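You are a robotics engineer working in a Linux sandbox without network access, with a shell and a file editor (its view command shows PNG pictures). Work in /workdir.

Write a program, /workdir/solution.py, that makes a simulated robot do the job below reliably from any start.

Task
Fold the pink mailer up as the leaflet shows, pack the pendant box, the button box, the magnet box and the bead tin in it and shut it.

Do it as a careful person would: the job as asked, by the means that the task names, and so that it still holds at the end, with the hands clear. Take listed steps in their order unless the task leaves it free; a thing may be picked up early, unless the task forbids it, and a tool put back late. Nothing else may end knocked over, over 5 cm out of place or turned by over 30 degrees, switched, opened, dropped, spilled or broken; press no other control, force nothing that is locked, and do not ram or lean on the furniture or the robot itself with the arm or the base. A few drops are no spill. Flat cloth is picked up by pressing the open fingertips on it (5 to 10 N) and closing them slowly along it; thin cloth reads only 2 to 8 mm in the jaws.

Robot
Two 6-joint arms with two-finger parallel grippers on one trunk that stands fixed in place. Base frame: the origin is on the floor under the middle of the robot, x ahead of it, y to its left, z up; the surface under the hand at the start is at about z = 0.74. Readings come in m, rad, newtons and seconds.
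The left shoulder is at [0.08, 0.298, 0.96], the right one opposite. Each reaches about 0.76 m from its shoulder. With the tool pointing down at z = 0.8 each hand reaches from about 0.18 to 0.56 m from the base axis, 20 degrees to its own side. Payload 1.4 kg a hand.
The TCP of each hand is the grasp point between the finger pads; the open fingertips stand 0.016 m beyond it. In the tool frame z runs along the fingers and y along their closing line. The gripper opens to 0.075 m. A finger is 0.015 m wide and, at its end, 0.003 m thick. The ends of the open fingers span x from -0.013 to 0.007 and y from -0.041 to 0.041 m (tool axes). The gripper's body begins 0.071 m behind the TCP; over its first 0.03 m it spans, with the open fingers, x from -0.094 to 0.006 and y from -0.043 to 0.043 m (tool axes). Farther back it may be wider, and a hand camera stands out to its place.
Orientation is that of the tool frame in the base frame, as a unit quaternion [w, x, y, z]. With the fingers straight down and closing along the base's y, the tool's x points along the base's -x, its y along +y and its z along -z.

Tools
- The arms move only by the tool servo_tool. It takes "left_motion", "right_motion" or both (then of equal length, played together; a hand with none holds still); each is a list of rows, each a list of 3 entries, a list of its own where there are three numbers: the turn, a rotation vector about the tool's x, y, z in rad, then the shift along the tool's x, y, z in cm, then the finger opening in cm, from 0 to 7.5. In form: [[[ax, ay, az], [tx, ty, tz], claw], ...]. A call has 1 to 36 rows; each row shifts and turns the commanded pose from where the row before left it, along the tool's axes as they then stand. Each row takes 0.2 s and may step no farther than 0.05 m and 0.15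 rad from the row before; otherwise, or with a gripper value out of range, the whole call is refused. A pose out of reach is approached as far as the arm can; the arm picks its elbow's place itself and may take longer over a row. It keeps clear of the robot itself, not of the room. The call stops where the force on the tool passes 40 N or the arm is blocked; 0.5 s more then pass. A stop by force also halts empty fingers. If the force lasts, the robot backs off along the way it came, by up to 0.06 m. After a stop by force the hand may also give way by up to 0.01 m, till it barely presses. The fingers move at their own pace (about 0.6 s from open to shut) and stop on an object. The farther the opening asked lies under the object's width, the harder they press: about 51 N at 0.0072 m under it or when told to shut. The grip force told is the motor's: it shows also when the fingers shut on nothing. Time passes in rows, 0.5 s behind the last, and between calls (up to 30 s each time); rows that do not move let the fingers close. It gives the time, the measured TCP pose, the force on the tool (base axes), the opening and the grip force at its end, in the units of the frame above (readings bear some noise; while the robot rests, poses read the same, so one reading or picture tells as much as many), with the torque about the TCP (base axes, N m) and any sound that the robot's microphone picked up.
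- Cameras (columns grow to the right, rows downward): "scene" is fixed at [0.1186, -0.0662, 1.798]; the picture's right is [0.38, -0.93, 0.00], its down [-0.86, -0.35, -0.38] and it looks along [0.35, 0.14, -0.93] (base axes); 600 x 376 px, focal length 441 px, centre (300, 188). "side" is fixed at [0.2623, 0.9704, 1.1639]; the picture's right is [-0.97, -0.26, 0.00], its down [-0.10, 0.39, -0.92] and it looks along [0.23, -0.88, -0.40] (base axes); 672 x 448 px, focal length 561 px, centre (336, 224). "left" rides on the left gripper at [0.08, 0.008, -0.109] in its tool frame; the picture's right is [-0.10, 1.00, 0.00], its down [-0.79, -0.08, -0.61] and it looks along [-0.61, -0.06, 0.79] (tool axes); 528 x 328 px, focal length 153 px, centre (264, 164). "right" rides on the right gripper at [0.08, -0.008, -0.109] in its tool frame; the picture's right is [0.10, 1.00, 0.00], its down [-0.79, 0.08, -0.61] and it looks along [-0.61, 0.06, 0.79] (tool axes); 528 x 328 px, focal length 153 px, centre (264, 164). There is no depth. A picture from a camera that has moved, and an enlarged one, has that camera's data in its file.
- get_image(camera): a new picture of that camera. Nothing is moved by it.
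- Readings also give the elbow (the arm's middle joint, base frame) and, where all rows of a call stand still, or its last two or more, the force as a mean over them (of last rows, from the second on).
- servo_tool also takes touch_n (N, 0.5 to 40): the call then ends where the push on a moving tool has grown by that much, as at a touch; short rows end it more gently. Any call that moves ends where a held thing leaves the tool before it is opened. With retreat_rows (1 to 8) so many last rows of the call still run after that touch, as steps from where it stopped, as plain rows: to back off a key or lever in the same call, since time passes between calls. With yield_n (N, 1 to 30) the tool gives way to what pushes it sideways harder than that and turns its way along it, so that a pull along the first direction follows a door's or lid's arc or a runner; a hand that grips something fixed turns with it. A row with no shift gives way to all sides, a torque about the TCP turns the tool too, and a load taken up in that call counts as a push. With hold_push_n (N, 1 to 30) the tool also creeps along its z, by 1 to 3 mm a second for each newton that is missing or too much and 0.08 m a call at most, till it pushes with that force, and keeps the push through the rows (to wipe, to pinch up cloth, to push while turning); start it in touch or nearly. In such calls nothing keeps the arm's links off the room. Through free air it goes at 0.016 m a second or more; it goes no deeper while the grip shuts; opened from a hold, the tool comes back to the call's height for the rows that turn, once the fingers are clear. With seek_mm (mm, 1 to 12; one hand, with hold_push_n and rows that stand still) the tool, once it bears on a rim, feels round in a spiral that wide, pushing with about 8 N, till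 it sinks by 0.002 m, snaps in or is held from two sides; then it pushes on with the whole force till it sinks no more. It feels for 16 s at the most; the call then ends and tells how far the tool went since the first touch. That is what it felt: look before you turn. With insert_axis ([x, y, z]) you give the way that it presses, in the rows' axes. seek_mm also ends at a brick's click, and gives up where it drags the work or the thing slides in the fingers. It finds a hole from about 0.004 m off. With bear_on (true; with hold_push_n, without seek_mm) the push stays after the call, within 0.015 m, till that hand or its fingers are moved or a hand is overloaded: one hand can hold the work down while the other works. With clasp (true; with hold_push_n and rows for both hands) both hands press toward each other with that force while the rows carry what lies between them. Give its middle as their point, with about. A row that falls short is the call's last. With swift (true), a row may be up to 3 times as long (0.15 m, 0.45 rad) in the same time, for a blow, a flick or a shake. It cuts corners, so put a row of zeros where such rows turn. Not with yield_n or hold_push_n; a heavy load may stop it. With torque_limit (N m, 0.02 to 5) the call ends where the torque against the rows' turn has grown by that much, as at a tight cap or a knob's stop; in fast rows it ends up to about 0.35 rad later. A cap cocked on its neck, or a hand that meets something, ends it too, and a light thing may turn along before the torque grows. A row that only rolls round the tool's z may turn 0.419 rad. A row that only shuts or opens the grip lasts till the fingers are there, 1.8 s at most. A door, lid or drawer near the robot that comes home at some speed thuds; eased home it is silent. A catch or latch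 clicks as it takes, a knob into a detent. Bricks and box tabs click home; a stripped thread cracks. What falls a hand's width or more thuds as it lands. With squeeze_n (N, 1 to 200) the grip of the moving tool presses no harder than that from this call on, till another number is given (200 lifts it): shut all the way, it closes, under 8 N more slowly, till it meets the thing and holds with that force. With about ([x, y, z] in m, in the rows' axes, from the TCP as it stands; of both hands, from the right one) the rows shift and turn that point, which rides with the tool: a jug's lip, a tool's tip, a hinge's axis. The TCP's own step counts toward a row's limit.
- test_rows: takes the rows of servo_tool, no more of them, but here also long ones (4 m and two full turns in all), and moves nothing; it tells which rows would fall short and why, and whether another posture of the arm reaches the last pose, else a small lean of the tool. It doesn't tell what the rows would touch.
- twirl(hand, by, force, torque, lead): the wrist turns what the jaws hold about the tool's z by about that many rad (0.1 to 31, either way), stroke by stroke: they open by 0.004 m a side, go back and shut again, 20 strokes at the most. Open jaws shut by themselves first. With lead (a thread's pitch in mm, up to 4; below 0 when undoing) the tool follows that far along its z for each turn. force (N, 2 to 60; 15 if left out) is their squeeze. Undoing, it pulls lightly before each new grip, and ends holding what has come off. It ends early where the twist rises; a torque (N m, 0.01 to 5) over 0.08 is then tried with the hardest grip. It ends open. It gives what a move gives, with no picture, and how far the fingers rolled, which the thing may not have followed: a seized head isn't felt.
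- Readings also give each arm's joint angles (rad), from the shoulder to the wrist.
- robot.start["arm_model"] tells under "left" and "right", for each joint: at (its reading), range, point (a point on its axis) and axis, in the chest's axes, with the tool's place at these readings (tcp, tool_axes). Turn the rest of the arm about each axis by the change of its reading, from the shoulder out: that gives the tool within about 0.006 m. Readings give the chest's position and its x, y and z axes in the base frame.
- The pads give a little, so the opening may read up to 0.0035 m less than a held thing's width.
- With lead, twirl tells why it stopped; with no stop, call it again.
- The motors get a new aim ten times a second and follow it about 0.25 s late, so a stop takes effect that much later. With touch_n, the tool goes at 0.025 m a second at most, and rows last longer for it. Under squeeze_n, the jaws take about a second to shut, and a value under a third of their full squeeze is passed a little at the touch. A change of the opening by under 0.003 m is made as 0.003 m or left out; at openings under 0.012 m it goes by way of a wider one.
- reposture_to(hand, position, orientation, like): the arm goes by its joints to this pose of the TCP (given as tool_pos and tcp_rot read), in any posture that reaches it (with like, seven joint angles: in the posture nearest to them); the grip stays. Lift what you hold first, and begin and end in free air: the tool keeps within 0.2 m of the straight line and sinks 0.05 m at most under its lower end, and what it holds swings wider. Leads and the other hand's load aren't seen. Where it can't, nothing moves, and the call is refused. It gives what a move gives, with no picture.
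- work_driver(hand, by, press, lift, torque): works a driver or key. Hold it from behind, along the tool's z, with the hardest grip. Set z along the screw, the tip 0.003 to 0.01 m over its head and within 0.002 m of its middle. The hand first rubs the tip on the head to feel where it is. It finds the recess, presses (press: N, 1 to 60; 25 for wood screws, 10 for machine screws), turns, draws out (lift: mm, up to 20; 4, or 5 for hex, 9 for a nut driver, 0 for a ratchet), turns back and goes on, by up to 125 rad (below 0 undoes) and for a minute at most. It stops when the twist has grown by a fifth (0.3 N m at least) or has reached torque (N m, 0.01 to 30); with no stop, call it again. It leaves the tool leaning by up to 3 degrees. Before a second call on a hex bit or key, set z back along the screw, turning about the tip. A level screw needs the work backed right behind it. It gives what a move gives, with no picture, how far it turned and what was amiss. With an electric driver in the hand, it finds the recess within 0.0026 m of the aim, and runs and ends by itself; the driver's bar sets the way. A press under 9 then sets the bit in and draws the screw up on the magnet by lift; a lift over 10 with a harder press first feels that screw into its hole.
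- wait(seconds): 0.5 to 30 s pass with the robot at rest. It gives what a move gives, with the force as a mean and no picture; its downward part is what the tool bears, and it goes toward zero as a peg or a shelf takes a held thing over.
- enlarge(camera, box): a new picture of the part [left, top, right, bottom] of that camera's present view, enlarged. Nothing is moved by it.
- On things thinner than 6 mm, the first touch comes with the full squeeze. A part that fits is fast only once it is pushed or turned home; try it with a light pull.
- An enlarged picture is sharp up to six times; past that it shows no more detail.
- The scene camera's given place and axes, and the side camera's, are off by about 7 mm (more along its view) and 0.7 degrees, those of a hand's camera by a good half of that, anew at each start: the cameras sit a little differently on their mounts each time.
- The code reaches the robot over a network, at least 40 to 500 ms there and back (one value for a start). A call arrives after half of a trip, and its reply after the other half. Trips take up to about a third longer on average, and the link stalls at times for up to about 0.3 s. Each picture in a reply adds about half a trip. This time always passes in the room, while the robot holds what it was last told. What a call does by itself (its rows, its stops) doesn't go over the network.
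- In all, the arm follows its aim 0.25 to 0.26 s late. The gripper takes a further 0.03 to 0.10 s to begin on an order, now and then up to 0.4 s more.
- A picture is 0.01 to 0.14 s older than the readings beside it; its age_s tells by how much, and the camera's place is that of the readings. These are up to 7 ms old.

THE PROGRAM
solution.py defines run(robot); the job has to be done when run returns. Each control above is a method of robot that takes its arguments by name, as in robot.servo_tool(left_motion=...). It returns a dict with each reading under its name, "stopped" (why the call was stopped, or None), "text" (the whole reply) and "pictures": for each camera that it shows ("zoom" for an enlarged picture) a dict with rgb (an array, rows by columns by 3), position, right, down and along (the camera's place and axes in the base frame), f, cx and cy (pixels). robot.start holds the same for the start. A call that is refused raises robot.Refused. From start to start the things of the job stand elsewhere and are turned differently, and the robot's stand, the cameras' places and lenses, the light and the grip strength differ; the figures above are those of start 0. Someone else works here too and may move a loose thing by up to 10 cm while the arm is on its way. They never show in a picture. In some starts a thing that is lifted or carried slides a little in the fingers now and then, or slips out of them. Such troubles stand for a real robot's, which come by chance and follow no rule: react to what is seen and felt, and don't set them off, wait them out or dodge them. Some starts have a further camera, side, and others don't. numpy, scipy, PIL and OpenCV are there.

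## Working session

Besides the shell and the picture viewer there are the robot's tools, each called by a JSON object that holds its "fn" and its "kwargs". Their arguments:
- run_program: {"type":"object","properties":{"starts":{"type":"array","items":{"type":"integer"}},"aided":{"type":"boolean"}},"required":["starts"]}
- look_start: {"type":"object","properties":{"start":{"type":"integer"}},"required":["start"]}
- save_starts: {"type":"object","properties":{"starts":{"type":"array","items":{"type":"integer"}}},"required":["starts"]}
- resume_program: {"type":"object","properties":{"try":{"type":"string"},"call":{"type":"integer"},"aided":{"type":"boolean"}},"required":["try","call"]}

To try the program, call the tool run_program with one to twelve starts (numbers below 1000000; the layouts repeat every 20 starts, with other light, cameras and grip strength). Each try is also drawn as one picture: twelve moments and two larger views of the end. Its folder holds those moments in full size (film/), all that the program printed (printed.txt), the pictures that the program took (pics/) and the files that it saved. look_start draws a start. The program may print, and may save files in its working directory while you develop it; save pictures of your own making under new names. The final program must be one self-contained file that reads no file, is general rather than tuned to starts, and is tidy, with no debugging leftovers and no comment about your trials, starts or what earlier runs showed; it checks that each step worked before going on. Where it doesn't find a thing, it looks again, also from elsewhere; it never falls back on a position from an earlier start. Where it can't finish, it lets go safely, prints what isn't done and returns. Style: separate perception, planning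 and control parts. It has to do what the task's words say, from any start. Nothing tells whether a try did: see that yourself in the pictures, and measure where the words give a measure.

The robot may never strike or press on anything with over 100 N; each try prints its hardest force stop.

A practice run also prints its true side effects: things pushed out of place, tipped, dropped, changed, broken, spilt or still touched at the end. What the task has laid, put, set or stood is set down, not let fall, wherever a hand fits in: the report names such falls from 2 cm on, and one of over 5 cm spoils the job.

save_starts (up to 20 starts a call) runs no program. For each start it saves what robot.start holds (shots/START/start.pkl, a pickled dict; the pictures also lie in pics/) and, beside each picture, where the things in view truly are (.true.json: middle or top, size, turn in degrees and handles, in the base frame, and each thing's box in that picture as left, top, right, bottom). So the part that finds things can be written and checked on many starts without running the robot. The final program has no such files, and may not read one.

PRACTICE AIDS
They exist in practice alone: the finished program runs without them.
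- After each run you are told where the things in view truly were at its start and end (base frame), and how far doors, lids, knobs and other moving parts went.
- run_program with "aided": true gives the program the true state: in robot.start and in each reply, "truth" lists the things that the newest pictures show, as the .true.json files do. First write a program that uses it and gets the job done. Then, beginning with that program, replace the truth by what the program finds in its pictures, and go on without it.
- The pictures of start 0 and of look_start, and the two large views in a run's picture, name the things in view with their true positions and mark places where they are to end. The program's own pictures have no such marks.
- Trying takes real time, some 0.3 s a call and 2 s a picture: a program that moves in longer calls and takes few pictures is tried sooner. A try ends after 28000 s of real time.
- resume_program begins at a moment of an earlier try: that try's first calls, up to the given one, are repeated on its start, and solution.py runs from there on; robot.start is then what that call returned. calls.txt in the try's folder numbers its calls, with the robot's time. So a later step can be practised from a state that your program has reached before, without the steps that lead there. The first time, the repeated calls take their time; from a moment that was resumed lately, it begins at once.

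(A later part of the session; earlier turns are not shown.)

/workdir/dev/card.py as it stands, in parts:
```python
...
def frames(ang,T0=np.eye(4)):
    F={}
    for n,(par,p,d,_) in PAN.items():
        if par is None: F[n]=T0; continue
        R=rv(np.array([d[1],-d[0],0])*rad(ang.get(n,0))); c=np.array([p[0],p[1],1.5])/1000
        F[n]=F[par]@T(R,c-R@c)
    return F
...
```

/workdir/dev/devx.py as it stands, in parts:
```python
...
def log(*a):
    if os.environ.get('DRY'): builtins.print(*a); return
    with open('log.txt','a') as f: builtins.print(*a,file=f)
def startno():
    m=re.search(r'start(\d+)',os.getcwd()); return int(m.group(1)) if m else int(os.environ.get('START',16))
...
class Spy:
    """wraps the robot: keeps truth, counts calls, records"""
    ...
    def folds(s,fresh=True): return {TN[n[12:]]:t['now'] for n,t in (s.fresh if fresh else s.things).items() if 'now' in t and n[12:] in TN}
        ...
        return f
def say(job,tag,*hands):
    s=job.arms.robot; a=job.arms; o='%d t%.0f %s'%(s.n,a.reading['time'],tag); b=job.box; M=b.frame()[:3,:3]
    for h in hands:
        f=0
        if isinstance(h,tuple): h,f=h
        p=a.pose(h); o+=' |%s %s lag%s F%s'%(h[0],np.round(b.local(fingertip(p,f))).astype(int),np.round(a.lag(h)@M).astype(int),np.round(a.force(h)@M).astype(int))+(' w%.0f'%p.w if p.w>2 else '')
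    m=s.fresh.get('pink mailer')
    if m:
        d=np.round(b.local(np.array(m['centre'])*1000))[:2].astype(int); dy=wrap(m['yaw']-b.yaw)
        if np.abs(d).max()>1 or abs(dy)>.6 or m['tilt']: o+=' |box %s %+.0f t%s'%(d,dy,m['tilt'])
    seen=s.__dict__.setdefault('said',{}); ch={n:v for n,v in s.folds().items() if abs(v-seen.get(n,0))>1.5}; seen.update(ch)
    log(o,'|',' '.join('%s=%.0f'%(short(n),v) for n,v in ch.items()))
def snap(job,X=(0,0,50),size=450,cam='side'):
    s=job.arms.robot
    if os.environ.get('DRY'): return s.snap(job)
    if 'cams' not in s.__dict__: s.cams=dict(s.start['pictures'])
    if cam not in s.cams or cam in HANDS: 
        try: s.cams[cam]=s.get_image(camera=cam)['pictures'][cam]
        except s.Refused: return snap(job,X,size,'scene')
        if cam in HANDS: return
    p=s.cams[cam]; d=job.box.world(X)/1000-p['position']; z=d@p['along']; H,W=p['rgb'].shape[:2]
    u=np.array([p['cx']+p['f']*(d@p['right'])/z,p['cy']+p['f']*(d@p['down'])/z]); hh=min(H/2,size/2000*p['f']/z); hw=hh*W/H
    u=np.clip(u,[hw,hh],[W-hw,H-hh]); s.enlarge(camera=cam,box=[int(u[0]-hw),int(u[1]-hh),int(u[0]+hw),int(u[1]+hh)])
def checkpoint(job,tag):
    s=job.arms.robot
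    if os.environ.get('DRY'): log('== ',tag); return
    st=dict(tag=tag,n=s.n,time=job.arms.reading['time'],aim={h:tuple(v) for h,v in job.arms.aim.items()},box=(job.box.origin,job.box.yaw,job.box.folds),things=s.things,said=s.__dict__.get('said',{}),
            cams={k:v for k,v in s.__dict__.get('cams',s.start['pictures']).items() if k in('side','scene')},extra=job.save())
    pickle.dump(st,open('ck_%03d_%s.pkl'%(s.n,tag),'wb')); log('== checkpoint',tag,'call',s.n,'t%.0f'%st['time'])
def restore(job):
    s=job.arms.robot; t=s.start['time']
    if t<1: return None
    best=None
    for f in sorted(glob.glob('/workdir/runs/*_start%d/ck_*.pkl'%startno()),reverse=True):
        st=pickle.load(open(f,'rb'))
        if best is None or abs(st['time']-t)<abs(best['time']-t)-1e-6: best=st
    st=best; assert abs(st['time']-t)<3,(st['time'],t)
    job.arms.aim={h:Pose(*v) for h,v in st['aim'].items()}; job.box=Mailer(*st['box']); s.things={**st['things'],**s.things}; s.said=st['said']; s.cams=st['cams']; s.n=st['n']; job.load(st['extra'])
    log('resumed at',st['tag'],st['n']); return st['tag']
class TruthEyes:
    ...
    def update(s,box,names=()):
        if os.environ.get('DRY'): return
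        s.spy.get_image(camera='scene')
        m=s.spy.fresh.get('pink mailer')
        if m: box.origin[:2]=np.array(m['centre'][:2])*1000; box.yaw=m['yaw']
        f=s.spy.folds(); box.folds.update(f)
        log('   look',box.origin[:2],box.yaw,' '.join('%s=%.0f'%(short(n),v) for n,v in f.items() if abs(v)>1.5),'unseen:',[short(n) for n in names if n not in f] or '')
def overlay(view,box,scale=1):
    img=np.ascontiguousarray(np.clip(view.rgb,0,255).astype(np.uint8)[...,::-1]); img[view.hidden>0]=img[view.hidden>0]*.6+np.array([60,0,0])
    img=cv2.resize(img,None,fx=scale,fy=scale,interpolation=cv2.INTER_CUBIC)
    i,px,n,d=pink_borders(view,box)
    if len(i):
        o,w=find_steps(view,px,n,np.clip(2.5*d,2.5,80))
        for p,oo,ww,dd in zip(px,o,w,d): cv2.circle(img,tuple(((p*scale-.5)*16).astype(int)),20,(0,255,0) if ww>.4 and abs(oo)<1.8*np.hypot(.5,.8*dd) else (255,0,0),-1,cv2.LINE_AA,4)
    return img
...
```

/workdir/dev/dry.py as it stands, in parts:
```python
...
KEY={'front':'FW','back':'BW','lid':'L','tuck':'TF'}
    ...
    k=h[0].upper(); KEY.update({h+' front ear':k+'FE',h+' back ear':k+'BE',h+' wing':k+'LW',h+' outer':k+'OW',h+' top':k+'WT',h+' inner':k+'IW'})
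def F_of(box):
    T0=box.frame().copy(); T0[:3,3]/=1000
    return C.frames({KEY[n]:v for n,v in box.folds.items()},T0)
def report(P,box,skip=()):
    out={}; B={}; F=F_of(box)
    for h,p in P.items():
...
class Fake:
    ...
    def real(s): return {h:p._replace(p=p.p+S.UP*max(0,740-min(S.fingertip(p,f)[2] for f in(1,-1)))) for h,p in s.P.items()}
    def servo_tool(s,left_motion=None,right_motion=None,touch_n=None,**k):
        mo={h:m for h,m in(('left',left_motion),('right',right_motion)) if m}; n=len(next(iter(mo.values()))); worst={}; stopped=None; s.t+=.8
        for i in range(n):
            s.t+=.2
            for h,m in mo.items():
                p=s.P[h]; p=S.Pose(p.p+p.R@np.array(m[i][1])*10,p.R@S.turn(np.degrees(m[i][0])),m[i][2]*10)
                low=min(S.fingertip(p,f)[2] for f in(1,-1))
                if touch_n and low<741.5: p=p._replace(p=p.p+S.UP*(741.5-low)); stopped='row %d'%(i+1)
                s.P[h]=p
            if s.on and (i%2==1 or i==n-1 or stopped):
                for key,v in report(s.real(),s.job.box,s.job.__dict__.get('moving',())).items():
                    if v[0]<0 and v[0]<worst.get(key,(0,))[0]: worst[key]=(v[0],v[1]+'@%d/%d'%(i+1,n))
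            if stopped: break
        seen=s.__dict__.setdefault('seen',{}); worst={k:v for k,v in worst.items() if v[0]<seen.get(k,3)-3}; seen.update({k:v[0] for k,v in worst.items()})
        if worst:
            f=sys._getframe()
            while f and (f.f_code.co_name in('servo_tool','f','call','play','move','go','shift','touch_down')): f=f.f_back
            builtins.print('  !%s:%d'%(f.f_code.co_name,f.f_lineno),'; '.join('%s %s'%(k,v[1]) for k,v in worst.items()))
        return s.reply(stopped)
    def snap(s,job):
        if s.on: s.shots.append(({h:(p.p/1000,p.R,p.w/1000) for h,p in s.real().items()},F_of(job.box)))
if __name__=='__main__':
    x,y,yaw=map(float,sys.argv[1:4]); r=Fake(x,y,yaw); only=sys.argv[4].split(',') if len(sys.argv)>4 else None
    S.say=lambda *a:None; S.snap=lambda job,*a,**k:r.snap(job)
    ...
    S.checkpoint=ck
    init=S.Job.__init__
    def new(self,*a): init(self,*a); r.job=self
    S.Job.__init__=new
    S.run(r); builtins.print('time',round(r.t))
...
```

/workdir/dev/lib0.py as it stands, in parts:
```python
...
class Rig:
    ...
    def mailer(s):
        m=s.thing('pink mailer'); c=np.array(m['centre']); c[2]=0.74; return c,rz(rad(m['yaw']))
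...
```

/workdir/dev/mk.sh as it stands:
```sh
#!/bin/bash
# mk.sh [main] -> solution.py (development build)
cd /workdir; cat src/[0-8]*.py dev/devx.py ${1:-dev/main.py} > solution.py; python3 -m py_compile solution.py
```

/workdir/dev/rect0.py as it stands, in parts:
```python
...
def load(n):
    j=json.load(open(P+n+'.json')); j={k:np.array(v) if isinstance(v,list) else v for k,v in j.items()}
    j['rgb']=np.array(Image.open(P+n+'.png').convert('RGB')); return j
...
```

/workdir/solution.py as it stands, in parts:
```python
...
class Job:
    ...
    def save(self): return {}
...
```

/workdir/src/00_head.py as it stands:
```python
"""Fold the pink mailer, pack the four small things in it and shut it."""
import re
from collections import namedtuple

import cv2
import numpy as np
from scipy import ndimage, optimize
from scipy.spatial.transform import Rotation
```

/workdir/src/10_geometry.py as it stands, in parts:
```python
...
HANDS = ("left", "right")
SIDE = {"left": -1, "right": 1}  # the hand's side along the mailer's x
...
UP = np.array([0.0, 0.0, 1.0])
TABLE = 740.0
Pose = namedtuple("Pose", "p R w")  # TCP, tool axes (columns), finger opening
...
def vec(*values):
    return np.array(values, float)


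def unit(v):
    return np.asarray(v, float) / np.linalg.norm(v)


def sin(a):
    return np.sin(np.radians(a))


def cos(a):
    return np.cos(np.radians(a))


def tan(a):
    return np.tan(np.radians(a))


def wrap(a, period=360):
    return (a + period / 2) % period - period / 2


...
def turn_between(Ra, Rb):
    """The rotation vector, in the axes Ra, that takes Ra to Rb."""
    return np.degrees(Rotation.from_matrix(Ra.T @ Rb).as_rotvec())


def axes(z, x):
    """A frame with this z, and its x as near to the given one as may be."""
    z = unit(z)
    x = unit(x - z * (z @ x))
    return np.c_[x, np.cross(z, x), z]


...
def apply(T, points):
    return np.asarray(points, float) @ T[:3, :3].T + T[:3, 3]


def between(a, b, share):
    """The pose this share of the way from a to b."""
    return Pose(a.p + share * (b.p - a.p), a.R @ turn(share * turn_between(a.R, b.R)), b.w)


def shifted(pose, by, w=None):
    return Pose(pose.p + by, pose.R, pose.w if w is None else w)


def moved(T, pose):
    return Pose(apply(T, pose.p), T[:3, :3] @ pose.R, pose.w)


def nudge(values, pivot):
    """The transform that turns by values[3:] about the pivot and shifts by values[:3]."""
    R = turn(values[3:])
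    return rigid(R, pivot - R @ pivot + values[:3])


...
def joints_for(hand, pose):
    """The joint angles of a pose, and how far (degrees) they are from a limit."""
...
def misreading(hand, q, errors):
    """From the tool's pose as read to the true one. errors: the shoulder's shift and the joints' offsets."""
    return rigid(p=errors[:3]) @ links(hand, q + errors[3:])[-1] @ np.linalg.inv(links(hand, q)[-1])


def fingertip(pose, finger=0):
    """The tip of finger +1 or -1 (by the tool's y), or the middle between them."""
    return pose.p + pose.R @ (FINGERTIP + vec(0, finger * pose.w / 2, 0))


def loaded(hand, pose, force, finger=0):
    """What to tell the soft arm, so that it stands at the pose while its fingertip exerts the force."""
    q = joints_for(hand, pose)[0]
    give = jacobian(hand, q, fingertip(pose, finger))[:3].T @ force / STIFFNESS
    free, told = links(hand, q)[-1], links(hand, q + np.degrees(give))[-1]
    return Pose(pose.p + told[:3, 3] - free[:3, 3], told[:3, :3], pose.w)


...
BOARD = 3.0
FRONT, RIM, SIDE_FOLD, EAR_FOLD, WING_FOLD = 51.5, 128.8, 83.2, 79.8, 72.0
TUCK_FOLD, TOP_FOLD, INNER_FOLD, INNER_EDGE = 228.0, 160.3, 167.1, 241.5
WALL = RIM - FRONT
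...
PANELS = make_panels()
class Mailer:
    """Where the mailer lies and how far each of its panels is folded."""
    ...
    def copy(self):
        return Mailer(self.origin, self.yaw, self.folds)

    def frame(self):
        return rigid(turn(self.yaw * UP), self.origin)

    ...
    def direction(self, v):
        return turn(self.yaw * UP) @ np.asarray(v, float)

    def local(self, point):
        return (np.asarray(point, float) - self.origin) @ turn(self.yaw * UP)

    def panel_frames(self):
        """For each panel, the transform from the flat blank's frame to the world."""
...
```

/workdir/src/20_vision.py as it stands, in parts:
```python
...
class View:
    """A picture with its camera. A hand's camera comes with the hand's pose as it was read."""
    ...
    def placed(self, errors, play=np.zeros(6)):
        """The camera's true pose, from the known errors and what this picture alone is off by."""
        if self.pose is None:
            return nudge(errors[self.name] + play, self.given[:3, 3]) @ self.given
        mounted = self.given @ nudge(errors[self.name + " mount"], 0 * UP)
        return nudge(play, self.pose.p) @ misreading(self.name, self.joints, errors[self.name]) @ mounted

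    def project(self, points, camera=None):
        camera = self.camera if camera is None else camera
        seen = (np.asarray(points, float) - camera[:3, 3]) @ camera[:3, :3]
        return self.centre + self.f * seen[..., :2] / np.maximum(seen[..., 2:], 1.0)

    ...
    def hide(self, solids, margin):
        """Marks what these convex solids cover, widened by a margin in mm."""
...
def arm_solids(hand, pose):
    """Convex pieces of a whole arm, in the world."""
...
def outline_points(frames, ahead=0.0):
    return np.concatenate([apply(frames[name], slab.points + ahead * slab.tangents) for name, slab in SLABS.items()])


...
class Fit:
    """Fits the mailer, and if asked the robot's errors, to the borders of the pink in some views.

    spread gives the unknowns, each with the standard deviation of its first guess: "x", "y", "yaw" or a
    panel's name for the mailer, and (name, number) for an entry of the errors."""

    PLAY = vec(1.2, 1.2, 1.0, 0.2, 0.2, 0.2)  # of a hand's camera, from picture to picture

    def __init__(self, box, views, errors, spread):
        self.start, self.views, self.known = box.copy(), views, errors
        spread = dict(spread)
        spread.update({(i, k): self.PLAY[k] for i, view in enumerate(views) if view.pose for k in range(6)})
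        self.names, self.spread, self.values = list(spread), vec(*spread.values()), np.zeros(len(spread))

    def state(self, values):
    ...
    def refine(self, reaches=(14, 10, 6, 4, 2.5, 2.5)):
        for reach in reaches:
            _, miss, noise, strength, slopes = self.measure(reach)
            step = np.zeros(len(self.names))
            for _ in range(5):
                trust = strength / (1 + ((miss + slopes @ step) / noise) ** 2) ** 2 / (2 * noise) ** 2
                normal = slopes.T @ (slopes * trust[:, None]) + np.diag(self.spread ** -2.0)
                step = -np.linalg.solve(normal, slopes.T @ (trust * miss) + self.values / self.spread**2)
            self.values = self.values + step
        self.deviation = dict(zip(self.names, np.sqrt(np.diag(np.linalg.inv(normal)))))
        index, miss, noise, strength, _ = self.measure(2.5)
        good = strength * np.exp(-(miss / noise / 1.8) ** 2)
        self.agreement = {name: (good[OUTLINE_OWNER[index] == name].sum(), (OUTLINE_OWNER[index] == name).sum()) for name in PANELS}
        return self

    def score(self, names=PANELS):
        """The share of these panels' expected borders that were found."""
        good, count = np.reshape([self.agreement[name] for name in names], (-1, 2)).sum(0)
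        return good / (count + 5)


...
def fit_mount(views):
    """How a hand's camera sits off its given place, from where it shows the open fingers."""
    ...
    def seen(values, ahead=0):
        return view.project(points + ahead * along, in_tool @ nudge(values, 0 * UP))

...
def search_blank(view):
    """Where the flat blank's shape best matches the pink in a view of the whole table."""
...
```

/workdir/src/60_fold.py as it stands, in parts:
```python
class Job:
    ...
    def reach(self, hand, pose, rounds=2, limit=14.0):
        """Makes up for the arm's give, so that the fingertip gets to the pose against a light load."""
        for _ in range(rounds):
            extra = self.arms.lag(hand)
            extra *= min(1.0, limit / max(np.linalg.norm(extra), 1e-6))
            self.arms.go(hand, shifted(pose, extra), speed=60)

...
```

```bash
cd /workdir; python3 - <<'E'
v=open('src/20_vision.py').read()
v=v.replace('''    spread gives the unknowns, each with the standard deviation of its first guess: "x", "y", "yaw" or a
    panel's name for the mailer, and (name, number) for an entry of the errors."""
''','''    spread names the mailer's unknowns ("x", "y", "yaw" or a panel) with the standard deviations of their first
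    guesses. With doubt, the covariance of the errors that LEARNED lists, these are fitted too."""

    LEARNED = [("scene", k) for k in range(6)] + [(hand, k) for hand in HANDS for k in range(9)]''')
v=v.replace('''    def __init__(self, box, views, errors, spread):
        self.start, self.views, self.known = box.copy(), views, errors
        spread = dict(spread)
        spread.update({(i, k): self.PLAY[k] for i, view in enumerate(views) if view.pose for k in range(6)})
        self.names, self.spread, self.values = list(spread), vec(*spread.values()), np.zeros(len(spread))
''','''    def __init__(self, box, views, errors, spread, doubt=None):
        self.start, self.views, self.known = box.copy(), views, errors
        spread = {**spread, **{(i, k): self.PLAY[k] for i, view in enumerate(views) if view.pose for k in range(6)}}
        self.names, self.prior = list(spread), np.diag(vec(*spread.values()) ** -2.0)
        if doubt is not None:
            self.names, self.prior = self.LEARNED + self.names, linalg.block_diag(np.linalg.inv(doubt), self.prior)
        self.values = np.zeros(len(self.names))
''')
v=v.replace('''+ np.diag(self.spread ** -2.0)
                step = -np.linalg.solve(normal, slopes.T @ (trust * miss) + self.values / self.spread**2)''','''+ self.prior
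                step = -np.linalg.solve(normal, slopes.T @ (trust * miss) + self.prior @ self.values)''')
v=v.replace('''        self.deviation = dict(zip(self.names, np.sqrt(np.diag(np.linalg.inv(normal)))))
        index, miss''','''        self.covariance = np.linalg.inv(normal)
        self.deviation = dict(zip(self.names, np.sqrt(np.diag(self.covariance))))
        index, miss''')
open('src/20_vision.py','w').write(v)
h=open('src/00_head.py').read().replace('import ndimage','import linalg, ndimage'); open('src/00_head.py','w').write(h)
E
cat > src/30_eyes.py <<'E'


class Eyes:
    """Takes the pictures, learns the errors of the cameras and the arms, and follows the mailer."""

    def __init__(self, arms):
        self.arms, self.errors = arms, arms.errors
        start = arms.robot.start["pictures"]
        self.errors["scene"] = np.zeros(6)
        self.doubt = np.diag(vec(5, 5, 8, 0.5, 0.5, 0.5, *[7, 7, 4, 0.6, 1, 1, 1.8, 1.8, 2] * 2) ** 2)
        self.whole = View(start["scene"])
        self.open_hand = {hand: [View(start[hand], hand, arms.as_read(hand))] for hand in HANDS}
        for hand in HANDS:
            self.errors[hand + " mount"] = fit_mount(self.open_hand[hand])

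    def prepare(self, picture, name):
        """A view with its camera set right and the arms hidden."""
        view = View(picture, name, self.arms.as_read(name) if name in HANDS else None)
        view.camera = view.placed(self.errors)
        for hand in HANDS:
            solids = arm_solids(hand, self.arms.pose(hand))
            view.hide(solids[8:16] if hand == name else solids, 3 if hand == name else 10)
        return view

    def take(self, name):
        return self.prepare(self.arms.call("get_image", camera=name)["pictures"][name], name)

    def close_up(self, points, margin=30):
        """An enlarged view of these points by the scene camera."""
        height, width = self.whole.hidden.shape
        corners = np.concatenate([points + margin * vec(x, y, 0) for x in (-1, 1) for y in (-1, 1)])
        pixels = self.whole.project(corners, self.whole.placed(self.errors))
        low, high = np.clip([pixels.min(0), pixels.max(0)], 0, (width, height)).astype(int).tolist()
        return self.prepare(self.arms.call("enlarge", camera="scene", box=low + high)["pictures"]["zoom"], "scene")

    def views(self, box, hands=HANDS):
        return [self.close_up(outline_points(box.panel_frames()))] + [self.take(hand) for hand in hands]

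    def find_flat(self, box=None):
        """The flat blank, or None. Each sight of it also tells more about the errors."""
        for guess in (box, None) if box else (None,):
            guess = guess or search_blank(self.take("scene"))
            views = self.views(guess)
            fit = Fit(guess, views, self.errors, {"x": 25, "y": 25, "yaw": 5}, self.doubt).refine((30, 20, 14, 10, 6, 4, 2.5, 2.5))
            seen(self, fit)
            if fit.score() > 0.5:
                self.errors.update({name: fit.errors[name] for name in ("scene",) + HANDS})
                self.doubt = fit.covariance[:len(self.doubt), :len(self.doubt)]
                return fit.box
        return None

    def follow(self, box, spread):
        views = self.views(box)
        fit = Fit(box, views, self.errors, {"x": 10, "y": 10, "yaw": 3, **spread}).refine((20, 14, 10, 6, 4, 2.5, 2.5))
        seen(self, fit)
        return fit.box
E
cat > src/40_arms.py <<'E'


# ----------------------------------------------------------------------------
# Control
# ----------------------------------------------------------------------------

ROW_TIME, ROW_SHIFT, ROW_TURN, CALL_ROWS = 0.2, 48.0, 8.3, 36


class Arms:
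    """Moves the hands through poses. These are true poses, as far as the arms' errors are known."""

    def __init__(self, robot):
        self.robot, self.reading = robot, robot.start
        self.errors = {hand: np.zeros(9) for hand in HANDS}
        self.told = {hand: self.as_read(hand) for hand in HANDS}

    def call(self, name, **arguments):
        reply = getattr(self.robot, name)(**arguments)
        if "left_tool_pos" in reply:
            self.reading = reply
        return reply

    def as_read(self, hand):
        w, x, y, z = self.reading[hand + "_tcp_rot"]
        return Pose(1000 * vec(*self.reading[hand + "_tool_pos"]), Rotation.from_quat([x, y, z, w]).as_matrix(),
                    1000 * self.reading[hand + "_grip_width"])

    def to_true(self, hand, pose):
        return moved(misreading(hand, joints_for(hand, pose)[0], self.errors[hand]), pose)

    def to_told(self, hand, pose):
        errors = self.errors[hand]
        q = joints_for(hand, shifted(pose, -errors[:3]))[0] - errors[3:]
        return moved(np.linalg.inv(misreading(hand, q, errors)), pose)

    def pose(self, hand):
        return self.to_true(hand, self.as_read(hand))

    def aim(self, hand):
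        return self.to_true(hand, self.told[hand])

    def tip(self, hand, finger=0):
        return fingertip(self.pose(hand), finger)

    def force(self, hand):
        return vec(*self.reading[hand + "_contact_force"])

    def lag(self, hand):
        """From where the fingertip is to where it was told to be."""
        return fingertip(self.aim(hand)) - self.tip(hand)

    def wait(self, seconds):
        self.call("wait", seconds=seconds)

    def move(self, ways, speed=200.0, spin=40.0, **options):
        """Takes each hand through its list of poses, in step. Gives the reason of a stop, or None."""
        rows = {hand: [self.told[hand]] for hand in ways}
        for i in range(max(map(len, ways.values()))):
            legs = {hand: (rows[hand][-1], self.to_told(hand, way[min(i, len(way) - 1)])) for hand, way in ways.items()}
            count = max(max(np.linalg.norm(b.p - a.p) / min(speed * ROW_TIME, ROW_SHIFT),
                            np.linalg.norm(turn_between(a.R, b.R)) / min(spin * ROW_TIME, ROW_TURN))
                        for a, b in legs.values())
            count = max(1, int(np.ceil(count - 1e-6)))
            for hand, (a, b) in legs.items():
                rows[hand] += [between(a, b, (k + 1) / count) for k in range(count)]
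        for first in range(0, len(rows[hand]) - 1, CALL_ROWS):
            stopped = self.play({hand: poses[first:first + CALL_ROWS + 1] for hand, poses in rows.items()}, options)
            if stopped:
                return stopped
        return None

    def play(self, rows, options):
        motions = {hand + "_motion": [[np.radians(turn_between(a.R, b.R)).tolist(), (a.R.T @ (b.p - a.p) / 10).tolist(),
                                       float(np.clip(b.w / 10, 0, 7.5))] for a, b in zip(poses, poses[1:])]
                   for hand, poses in rows.items()}
        reply = self.call("servo_tool", **motions, **options)
        short = re.search(r"hand out of reach.*", reply["text"])
        stopped = reply["stopped"] or (short and short.group(0))
        row = re.search(r"row (\d+)", stopped or "")
        for hand, poses in rows.items():
            last = min(int(row.group(1)), len(poses) - 1) if row else len(poses) - 1
            a, b, now = poses[last - 1], poses[last], self.as_read(hand)
            step = b.p - a.p
            if "now the measured one" in (stopped or "") or hand + " hand out of reach" in reply["text"]:
                self.told[hand] = now._replace(w=b.w)
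            elif stopped and step @ step > 1e-6:
                self.told[hand] = b._replace(p=a.p + step * ((now.p - a.p) @ step) / (step @ step))
            else:
                self.told[hand] = b
        return stopped

    def go(self, hand, *poses, **options):
        return self.move({hand: list(poses)}, **options)

    def shift(self, hand, by, w=None, **options):
        return self.go(hand, shifted(self.aim(hand), by, w), **options)

    def settle(self, hand, pose, finger=0, rounds=2, limit=12.0):
        """Adds to the command what the arm gives under its load, so that the fingertip gets to the pose."""
        for _ in range(rounds):
            miss = fingertip(pose, finger) - self.tip(hand, finger)
            if np.linalg.norm(miss) < 1.5:
                break
            self.shift(hand, miss * min(1.0, limit / np.linalg.norm(miss)), speed=60)
E
grep -rh "out of reach\|now the measured" runs/02[3-6]*/log.txt | cut -c1-330 | sort | uniq | head -6; grep -rh "out of reach" runs/02[3-6]*/calls.txt | cut -c1-400 | head -3
```

```text
   [15] left hand out of reach, approached as far as the arm can: row 2 (row 2: the arm would meet the other arm; short by 0.011 m and 0.035 rad)
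   [16] left hand out of reach, approached as far as the arm can: row 1 (row 1: the arm would meet the other arm; short by 0.01 m and 0.035 rad)
   [16] left hand out of reach, approached as far as the arm can: row 4 (row 4: the arm would meet the other arm; short by 0.006 m and 0.0 rad)
   [18] left hand out of reach, approached as far as the arm can: row 1 (row 1: the arm would meet the other arm; short by 0.035 m and 0.122 rad)
   [23] left hand out of reach, approached as far as the arm can: row 10 (row 10: the arm would meet the other arm; short by 0.003 m and 0.017 rad)
   [24] left hand out of reach, approached as far as the arm can: row 1 (row 1: the arm would meet the other arm; short by 0.004 m and 0.0 rad)
```

```bash
cd /workdir; cp src/60_fold.py dev/old_fold.py; cat > src/50_moves.py <<'E'


class Moves:
    """The moves that several steps share. Places and directions are given in the mailer's frame."""

    def __init__(self, robot):
        self.arms = Arms(robot)
        self.eyes = Eyes(self.arms)
        self.box = None

    def tool(self, hand, tip, pointing, camera=(0, -1, 0), w=0.0, finger=0, force=(0, 0, 0)):
        """The command that has a fingertip at tip while it exerts the force."""
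        return loaded(hand, self.box.tool(tip, pointing, camera, w, finger), self.box.direction(force), finger)

    def offset(self, pose, by, w=None):
        return shifted(pose, self.box.direction(by), w)

    def rest_pose(self, hand):
        s = SIDE[hand]
        return self.box.tool((s * 250, -20, 170), (-s * 0.1, 0.35, -1), (s, -0.7, 0))

    def rest(self, *hands):
        self.arms.move({hand: [self.rest_pose(hand)] for hand in hands or HANDS})

    def look(self, **spread):
        self.box = self.eyes.follow(self.box, {name.replace("_", " "): value for name, value in spread.items()})

    def pin(self, hand, x, y, lean=16, forward=0, camera=(0, -1, 0), force=22, above=100):
        """Presses the card to the table with shut fingers."""
        pose = self.box.tool((x, y, BOARD), (-SIDE[hand] * tan(lean), tan(forward), -1), camera)
        self.arms.go(hand, shifted(pose, above * UP), shifted(pose, 12 * UP))
        self.arms.go(hand, pose, loaded(hand, pose, -force * UP), speed=60)
        say(self, "pin", hand)

    def lift_off(self, *hands, height=110):
        poses = {hand: self.arms.pose(hand)._replace(w=self.arms.aim(hand).w) for hand in hands}
        self.arms.move({hand: [shifted(pose, 3 * UP), shifted(pose, height * UP)] for hand, pose in poses.items()})

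    def slide(self, origin, yaw, spots, press=8.0):
        """Drags the mailer to a new place with a fingertip of each hand."""
        start, steps = self.box, 2 + int(abs(wrap(yaw - self.box.yaw)) / 8)
        stages = [Mailer(start.origin + share * (origin - start.origin), start.yaw + share * wrap(yaw - start.yaw), start.folds)
                  for share in np.linspace(0, 1, steps)]
        ways = {hand: [stage.tool((*spots[hand], BOARD), (-SIDE[hand] * 0.2, 0.15, -1), (0, -1, 0)) for stage in stages] for hand in HANDS}
        self.arms.move({hand: [shifted(way[0], 100 * UP), shifted(way[0], 12 * UP)] for hand, way in ways.items()})
        self.arms.move({hand: [way[0], loaded(hand, way[0], -press * UP)] for hand, way in ways.items()}, speed=60)
        say(self, "slide down", *HANDS)
        pulls = {hand: press * (0.4 * unit(way[-1].p - way[0].p) - UP) for hand, way in ways.items()}
        self.arms.move({hand: [loaded(hand, pose, pulls[hand]) for pose in way] for hand, way in ways.items()}, speed=100, spin=20)
        self.box = stages[-1]
        say(self, "slid", *HANDS)
        self.lift_off(*HANDS)
E
cat > src/60_fold.py <<'E'


class Folding(Moves):
    """Steps 1 to 5 of the leaflet."""

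    def crease_side(self, hand, goal=95.0, push=8.0, w=50.0):
        """Lifts the flat inner wall by the friction of one finger's pad against its edge, and so creases its fold."""
        arms, s, radius, y = self.arms, SIDE[hand], 77.5, -25.0
        finger = s

        def at(out, up, inward=0.0, upward=0.0, lean=12.0):
            return self.tool(hand, (s * out, y, up), (-s * tan(lean), 0, -1), w=w, finger=finger, force=(-s * inward, 0, upward))

        arms.go(hand, at(INNER_EDGE + 14, 100), at(INNER_EDGE + 14, 10))
        arms.go(hand, at(INNER_EDGE + 12, 0), at(INNER_EDGE + 12, 0, 0, -8), speed=50)
        table = self.box.local(arms.tip(hand, finger))[2]
        say(self, "table %.1f" % table, (hand, finger))
        arms.go(hand, at(INNER_EDGE + 10, table, 2, -3), at(INNER_EDGE - 2, table, 3, -3), at(INNER_EDGE - 2, table, 6, -4), speed=50)
        edge = s * self.box.local(arms.tip(hand, finger))[0]
        say(self, "edge %.1f" % edge, (hand, finger))

        def lifted(a):
            along, across = push * np.interp(a, (0, 40, 90), (1, 0.8, 0.4)), 1.8 * min(1, a / 20)
            return at(edge - radius * (1 - cos(a)), table + radius * sin(a),
                      along * cos(a) + across * sin(a), across * cos(a) - along * sin(a), 12 + min(a / 4, 16))

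        arms.go(hand, at(edge, table, 0.8 * push, -5), at(edge, table, push, -2), *[lifted(a) for a in (2, 5, 10, 20, 30)], speed=70)
        say(self, "lift 30", (hand, finger))
        arms.go(hand, *[lifted(a) for a in np.linspace(40, goal, 6)], speed=80)
        arms.wait(2)
        say(self, "creased", (hand, finger))
        arms.go(hand, at(225, 85, lean=24), at(255, 130, lean=20))
        self.box.folds.update({hand + " top": 21, hand + " inner": 21})

    def on_lever(self, share, off=0.0, force=0.0):
        """The left fingertip on the creased inner wall, with this share of the wall's rise left."""
        a = share * (self.box.folds["left outer"] + self.box.folds["left top"] + self.box.folds["left inner"])
        tip = (-(164 + 58 * cos(a) - (BOARD + off) * sin(a)), 5, 58 * sin(a) + (BOARD + off) * cos(a))
        return self.tool("left", tip, (tan(12), tan(10), -1), force=(0, 0, -force))

    def tip_up(self):
        """Presses the creased inner wall flat, which levers the rest of the blank off the table."""
        self.arms.go("left", shifted(self.on_lever(1, 14), 70 * UP), self.on_lever(1, 14))
        self.arms.go("left", self.on_lever(1), self.on_lever(0.5, 0, 1), self.on_lever(0, 0, 2), self.on_lever(0, 0, 6), speed=60)
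        tipped(self, 20)
        say(self, "tipped", "left")

    def let_down(self):
        tipped(self, 0)
        self.arms.go("left", self.on_lever(0), self.on_lever(0.5), self.on_lever(1), self.on_lever(1, 20), speed=100)

    def raise_back(self, goal=155.0):
        arms = self.arms

        def on_tuck(a, x=30, force=0.0):
            r = np.interp(a, (115, 140), (200, 135))
            off = max(5, 27 * cos(a) + 6 * sin(a))
            tip = (x, FRONT + r * cos(a) + off * sin(a), max(r * sin(a) - off * cos(a), 10))
            return self.tool("right", tip, (-1, 0.15, -0.58), force=force / r * vec(0, -sin(a), cos(a)))

        beside = on_tuck(0, 110)
        arms.go("right", self.offset(beside, (110, 0, 100)), self.offset(beside, (70, 0, 10)), beside)
        self.tip_up()
        snap(self, (0, 80, 50), 600)
        arms.go("right", on_tuck(0), speed=100)
        say(self, "under", "right")
        moving(self, "back")
        self.let_down()
        say(self, "rests", "right")
        self.pin("left", -142, 0, 28, above=70)
        for angles in ((15, 25, 35, 45), (55, 65, 75, 85, 95), (105, 115, 125, 133, 140, 148, goal)):
            arms.go("right", *[on_tuck(a, force=250) for a in angles], speed=120)
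            say(self, "back %d" % angles[-1], "right")
        arms.wait(3)
        say(self, "dwelt", "right", "left")
        snap(self, (0, 0, 50), 550)
        arms.go("right", *[on_tuck(a) for a in (140, 120, 100, 85, 75)], on_tuck(75, 190))
        self.box.folds["back"] = 90
        moving(self)
        self.lift_off("left")
        self.rest()

    def raise_front(self, goal=150.0, x=-45.0, tilt=32.0):
        arms = self.arms

        def on_front(a, off=0.0, force=0.0):
            if a < 90 - tilt:
                y, z = -FRONT - WALL * cos(a) + 22 * sin(tilt) - 8 * cos(tilt), WALL * sin(a) - 22 * cos(tilt) - 8 * sin(tilt)
            else:
                y, z = -FRONT - 56 * cos(a) - 4.5 * sin(a), BOARD / 2 + 56 * sin(a) - 4.5 * cos(a)
            return self.tool("right", (x, y - off, max(z, 4)), (-0.25, tan(tilt), -1), (1, 0, 0), force=force * vec(0, sin(a), cos(a)))

        arms.go("right", shifted(on_front(0, 22), 100 * UP), on_front(0, 22))
        self.tip_up()
        snap(self, (0, 0, 80), 600)
        arms.go("right", on_front(0, -8), speed=60)
        say(self, "under", "right")
        moving(self, "front")
        self.let_down()
        say(self, "rests", "right")
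        self.pin("left", -148, 0, 30, above=70)
        for angles in ((20, 30, 40, 50), (60, 75, 90, 105), (120, 130, 140, goal)):
            arms.go("right", *[on_front(a, force=4) for a in angles], speed=80)
            say(self, "front %d" % angles[-1], "right")
        arms.settle("right", on_front(goal))
        arms.wait(2)
        say(self, "dwelt", "right", "left")
        snap(self)
        arms.go("right", *[on_front(a) for a in (130, 110, 90, 75)], shifted(on_front(75, 10), 80 * UP))
        self.box.folds["front"] = 90
        moving(self)
        self.lift_off("left")
        self.rest()
E
cat > src/80_job.py <<'E'


class Job(Folding):
    def survey(self):
        """Looks at the flat blank from several postures, which shows the errors of arms and cameras."""
        stations = ((330, 300, 170, 5, 0, 0), (420, 250, 90, 35, 10, 0), (300, 130, 110, 5, 25, 70), (450, 130, 120, 15, 0, 80),
                    (320, 200, 70, 20, 15, 20))
        for x, y, z, lean, forward, roll in stations:
            poses = {}
            for hand, s in SIDE.items():
                R = axes((tan(forward), s * tan(lean), -1), (-cos(roll), -s * sin(roll), 0))
                poses[hand] = [Pose(vec(x, -s * y, TABLE + z), R, 75.0)]
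            self.arms.move(poses)
            self.box = self.eyes.find_flat(self.box)
E
python3 - <<'E'
d=open('/workdir/dev/devx.py').read()
a=d.index('def say('); b=d.index('def snap(')
d=d[:a]+'''def truth(s):
    """true base pose in my frame"""
    m=s.fresh.get('pink mailer')
    if not m: return None
    G=s.__dict__.get('gauge',np.eye(4)); return apply(G,np.array(m['centre'])*1000),m['yaw']+np.degrees(np.arctan2(G[1,0],G[0,0])),m['tilt']
def say(job,tag,*hands):
    if os.environ.get('DRY'): return
    s=job.arms.robot; a=job.arms; o='%d t%.0f %s'%(s.n,a.reading['time'],tag); b=job.box; M=b.frame()[:3,:3]
    I=lambda v:','.join('%d'%x for x in np.round(v))
    for h in hands:
        f=0
        if isinstance(h,tuple): h,f=h
        p=a.pose(h); o+=' |%s %s lag %s F %s'%(h[0],I(b.local(fingertip(p,f))),I(a.lag(h)@M),I(a.force(h)@M))+(' w%.0f'%p.w if p.w>2 else '')
    m=truth(s)
    if m:
        d=b.local(m[0]); dy=wrap(m[1]-b.yaw)
        if np.abs(d[:2]).max()>1.5 or abs(dy)>.6 or m[2]: o+=' |box %s %+.0f t%s'%(I(d),dy,m[2])
    seen=s.__dict__.setdefault('said',{}); ch={n:v for n,v in s.folds().items() if abs(v-seen.get(n,0))>1.5}; seen.update(ch)
    log(o,'|',' '.join('%s=%.0f'%(short(n),v) for n,v in ch.items()))
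def seen(eyes,fit):
    s=eyes.arms.robot; m=s.fresh.get('pink mailer'); b=fit.box; o='   see %d (%.0f,%.0f,%.1f) sc %.2f'%(s.n,*b.origin[:2],b.yaw,fit.score())
    if m and 'scene' in [n[0] for n in fit.names]:
        s.gauge=b.frame()@np.linalg.inv(Mailer((m['centre'][0]*1000,m['centre'][1]*1000,TABLE),m['yaw']).frame())
    elif m: t=truth(s); o+=' miss %s %.1f'%(b.local(t[0])[:2],wrap(t[1]-b.yaw))
    T=s.folds(False)
    o+=' '+' '.join('%s=%.0f/%.0f'%(short(n),v,T.get(n,0)) for n,v in b.folds.items() if (n in fit.names and abs(v)>3) or abs(v-T.get(n,0))>3)
    log(o)
    s.looks=s.__dict__.get('looks',0)+1
    pickle.dump(dict(views=[dict(rgb=v.rgb.astype(np.uint8),f=v.f,centre=v.centre,given=v.given,name=v.name,pose=v.pose and tuple(v.pose),hidden=np.packbits(v.hidden)) for v in fit.views],errors=fit.known,
        start=(fit.start.origin,fit.start.yaw,fit.start.folds),truth=truth(s),folds=T,things=s.things,gauge=s.__dict__.get('gauge')),open('see_%03d.pkl'%s.n,'wb'))
def tipped(job,a): job.tipped=a
def moving(job,*names): job.moving=names
'''+d[b:]
d=d.replace("aim={h:tuple(v) for h,v in job.arms.aim.items()}","told={h:tuple(v) for h,v in job.arms.told.items()},errors=job.arms.errors,doubt=job.eyes.doubt,gauge=s.__dict__.get('gauge'),whole=job.eyes.whole.__dict__")
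d=d.replace("box=(job.box.origin,job.box.yaw,job.box.folds)","box=job.box and (job.box.origin,job.box.yaw,job.box.folds)").replace("extra=job.save())","extra={k:v for k,v in job.__dict__.items() if k in('items','scene')})")
a=d.index('def restore('); b=d.index('def overlay(')
d=d[:a]+'''def begin(robot):
    s=Spy(robot); t=robot.start['time']
    if t<1: return Job(s),None
    best=None
    for f in sorted(glob.glob('/workdir/runs/*_start%d/ck_*.pkl'%startno()),reverse=True):
        tt=float(f.split('_t')[-1][:-4])
        if best is None or abs(tt-t)<abs(best[0]-t)-1e-6: best=tt,f
    st=pickle.load(open(best[1],'rb')); assert abs(st['time']-t)<8,(st['time'],t)
    job=Job.__new__(Job); a=job.arms=Arms(s); a.errors=st['errors']; a.told={h:Pose(*v) for h,v in st['told'].items()}
    e=job.eyes=Eyes.__new__(Eyes); e.arms=a; e.errors=a.errors; e.doubt=st['doubt']; e.whole=View.__new__(View); e.whole.__dict__.update(st['whole'])
    job.box=Mailer(*st['box']); s.things={**st['things'],**s.things}; s.said=st['said']; s.cams=st['cams']; s.n=st['n']; s.gauge=st['gauge']; job.__dict__.update(st['extra'])
    log('resumed at',st['tag'],st['n']); return job,st['tag']
def stages(job,at,steps):
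    names=[n for n,f in steps]; stop=open('/workdir/dev/stop').read().strip() if not os.environ.get('DRY') else ''
    for n,f in steps[names.index(at) if at else 0:]:
        checkpoint(job,n)
        if n==stop: return
        f()
    checkpoint(job,'end')
def loadsee(f):
    d=pickle.load(open(f,'rb')); V=[]
    for x in d['views']:
        v=View(dict(rgb=x['rgb'],f=x['f'],cx=x['centre'][0],cy=x['centre'][1],right=x['given'][:3,0],down=x['given'][:3,1],along=x['given'][:3,2],position=x['given'][:3,3]/1000),x['name'],x['pose'] and Pose(*x['pose']))
        v.hidden=np.unpackbits(x['hidden'])[:v.hidden.size].reshape(v.hidden.shape); v.camera=v.placed(d['errors']); V.append(v)
    d['views']=V; d['start']=Mailer(*d['start']); return d
'''+d[b:]
d=d.replace("open('ck_%03d_%s.pkl'%(s.n,tag),'wb')","open('ck_%03d_%s_t%.2f.pkl'%(s.n,tag,st['time']),'wb')")
open('/workdir/dev/devx.py','w').write(d)

r=open('/workdir/dev/dry.py').read()
r=r.replace('''def F_of(box):
    T0=box.frame().copy(); T0[:3,3]/=1000
    return C.frames({KEY[n]:v for n,v in box.folds.items()},T0)
def report(P,box,skip=()):
    out={}; B={}; F=F_of(box)''','''def F_of(job):
    box=job.box; t=job.__dict__.get('tipped',0); f=dict(box.folds)
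    T0=box.frame()@S.nudge(S.vec(0,0,0,0,-t,0),S.vec(-164,0,0)); T0[:3,3]/=1000
    if t: f['left top']=f['left inner']=t/2
    return C.frames({KEY[n]:v for n,v in f.items()},T0)
def below(names): return [KEY[n] for n in KEY if any(m==n or m in (S.PANELS[n].parent,S.PANELS[S.PANELS[n].parent].parent,'back'*(n=='tuck' or 'wing' in n)) for m in names)]
def report(P,job):
    out={}; B={}; F=F_of(job); skip=below(job.__dict__.get('moving',()))''')
r=r.replace("report(s.real(),s.job.box,s.job.__dict__.get('moving',()))","report(s.real(),s.job)").replace("F_of(job.box)))","F_of(job)))")
r=r.replace('''    init=S.Job.__init__
    def new(self,*a): init(self,*a); r.job=self
''','''    class E:
        def __init__(s,a): pass
        def find_flat(s,box=None): return box
        def follow(s,box,*a,**k): return box
    S.Eyes=E; init=S.Job.__init__
    def new(self,*a): init(self,*a); r.job=self; self.box=S.Mailer((x,y,740),yaw)
''').replace("x,y,yaw=map(float,sys.argv[1:4]); r=Fake(x,y,yaw)","x,y,yaw=map(float,sys.argv[1:4]); r=Fake(x,y,yaw)")
r=r.replace("'touch_down')","'touch_down','settle')")
open('/workdir/dev/dry.py','w').write(r)
E
cat > dev/main.py <<'E'
def run(robot):
    job,at=begin(robot)
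    flat={'left':(-130,0),'right':(130,0)}
    def cal():
        job.survey(); log(job.arms.errors)
    def mid(x,flat_=False):
        def f():
            job.slide(vec(x,0,740),-90,flat); job.rest()
            if flat_: job.box=job.eyes.find_flat(job.box)
            else: job.look()
        return f
    def crease():
        job.pin('right',20,-25,22); job.crease_side('left'); job.lift_off('right'); job.rest(); job.look(left_top=10,left_inner=10,left_outer=3)
    def back(): job.raise_back(); job.look(back=10,lid=4,tuck=4,left_top=5,left_inner=5,left_outer=3)
    def front(): job.raise_front(); job.look(front=10,back=4,lid=2,tuck=2,left_top=5,left_inner=5,left_outer=3)
    stages(job,at,[('cal',cal),('place',mid(335,True)),('crease',crease),('back',back),('mid',mid(410)),('front',front)])
E
echo end > dev/stop; dev/mk.sh; python3 dev/dry.py 384 4 -93 cal,place,crease,back,mid,front fs
```

```text
== cal t0
{'left': array([0., 0., 0., 0., 0., 0., 0., 0., 0.]), 'right': array([0., 0., 0., 0., 0., 0., 0., 0., 0.])}
== place t10
== crease t19
== back t42
  !raise_back:826 r ik -7 J4@12/16; r low 14 tool@16/16
  !tip_up:808 l LIW -9 f-@6/7
  !pin:744 l LWT -2 f-@4/4
== mid t77
  !slide:757 l LLW -11 f-@10/11; r RLW -11 f+@10/11
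  !slide:761 l LBE -1 f-@4/5; r RBE -1 f+@4/5
== front t87
  !tip_up:808 l LIW -9 f-@6/7
  !raise_front:860 r FW -4 f-@3/3
  !pin:744 l LWT -2 f+@2/4
time 116
```

View /workdir/pics/m.png

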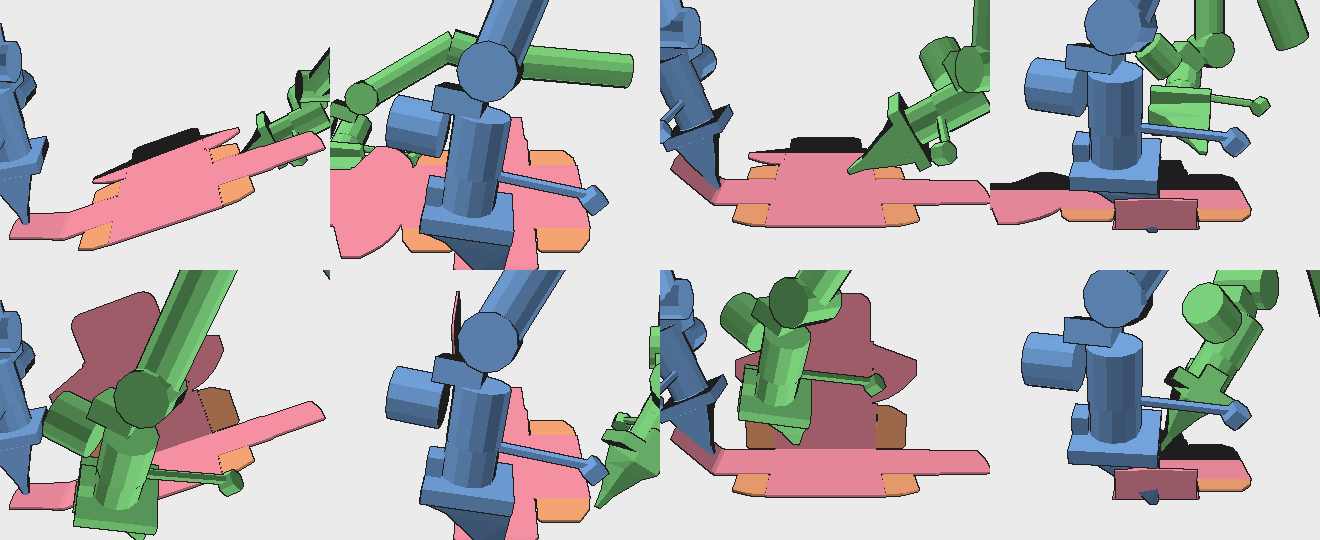

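```bash
cd /workdir; python3 - <<'E'
f=open('src/60_fold.py').read()
f=f.replace("(-1, 0.15, -0.58), force=force / r","(-1, 0.25, -0.66), force=force / r").replace("self.offset(beside, (110, 0, 100)), self.offset(beside, (70, 0, 10)), beside)","self.offset(beside, (70, -60, 70)), self.offset(beside, (50, 0, 15)), beside)")
open('src/60_fold.py','w').write(f)
f=open('src/50_moves.py').read()
f=f.replace("(-SIDE[hand] * 0.2, 0.15, -1), (0, -1, 0)) for stage","(-SIDE[hand] * 0.2, 0.15, -1), (SIDE[hand], -0.3, 0)) for stage")
open('src/50_moves.py','w').write(f)
f=open('dev/main.py').read()
f=f.replace("flat={'left':(-130,0),'right':(130,0)}","flat={'left':(-130,-15),'right':(130,-15)}")
open('dev/main.py','w').write(f)
E
dev/mk.sh; python3 dev/dry.py 384 4 -93 place,back,mid
```

```text
{'left': array([0., 0., 0., 0., 0., 0., 0., 0., 0.]), 'right': array([0., 0., 0., 0., 0., 0., 0., 0., 0.])}
== place t10
== back t42
  !raise_back:826 r low 19 tool@16/16
  !tip_up:808 l LIW -9 f-@6/7
  !pin:744 l LWT -2 f-@4/4
  !raise_back:836 r stand 5@12/12
== mid t77
  !slide:757 l TF 0 j4@6/7; r TF 0 j4@6/7
  !slide:758 l L 1 j4@2/2; r L 1 j4@2/2
  !slide:761 l L -9 tool@4/5; l TF -13 j4@2/5; l LLW -23 tool@5/5; r L -9 tool@4/5; r TF -13 j4@2/5; r RLW -23 tool@5/5; l BW -3 f-@4/5; l LBE -9 f+@4/5; r BW -3 f+@4/5; r RBE -9 f-@4/5
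time 115
```

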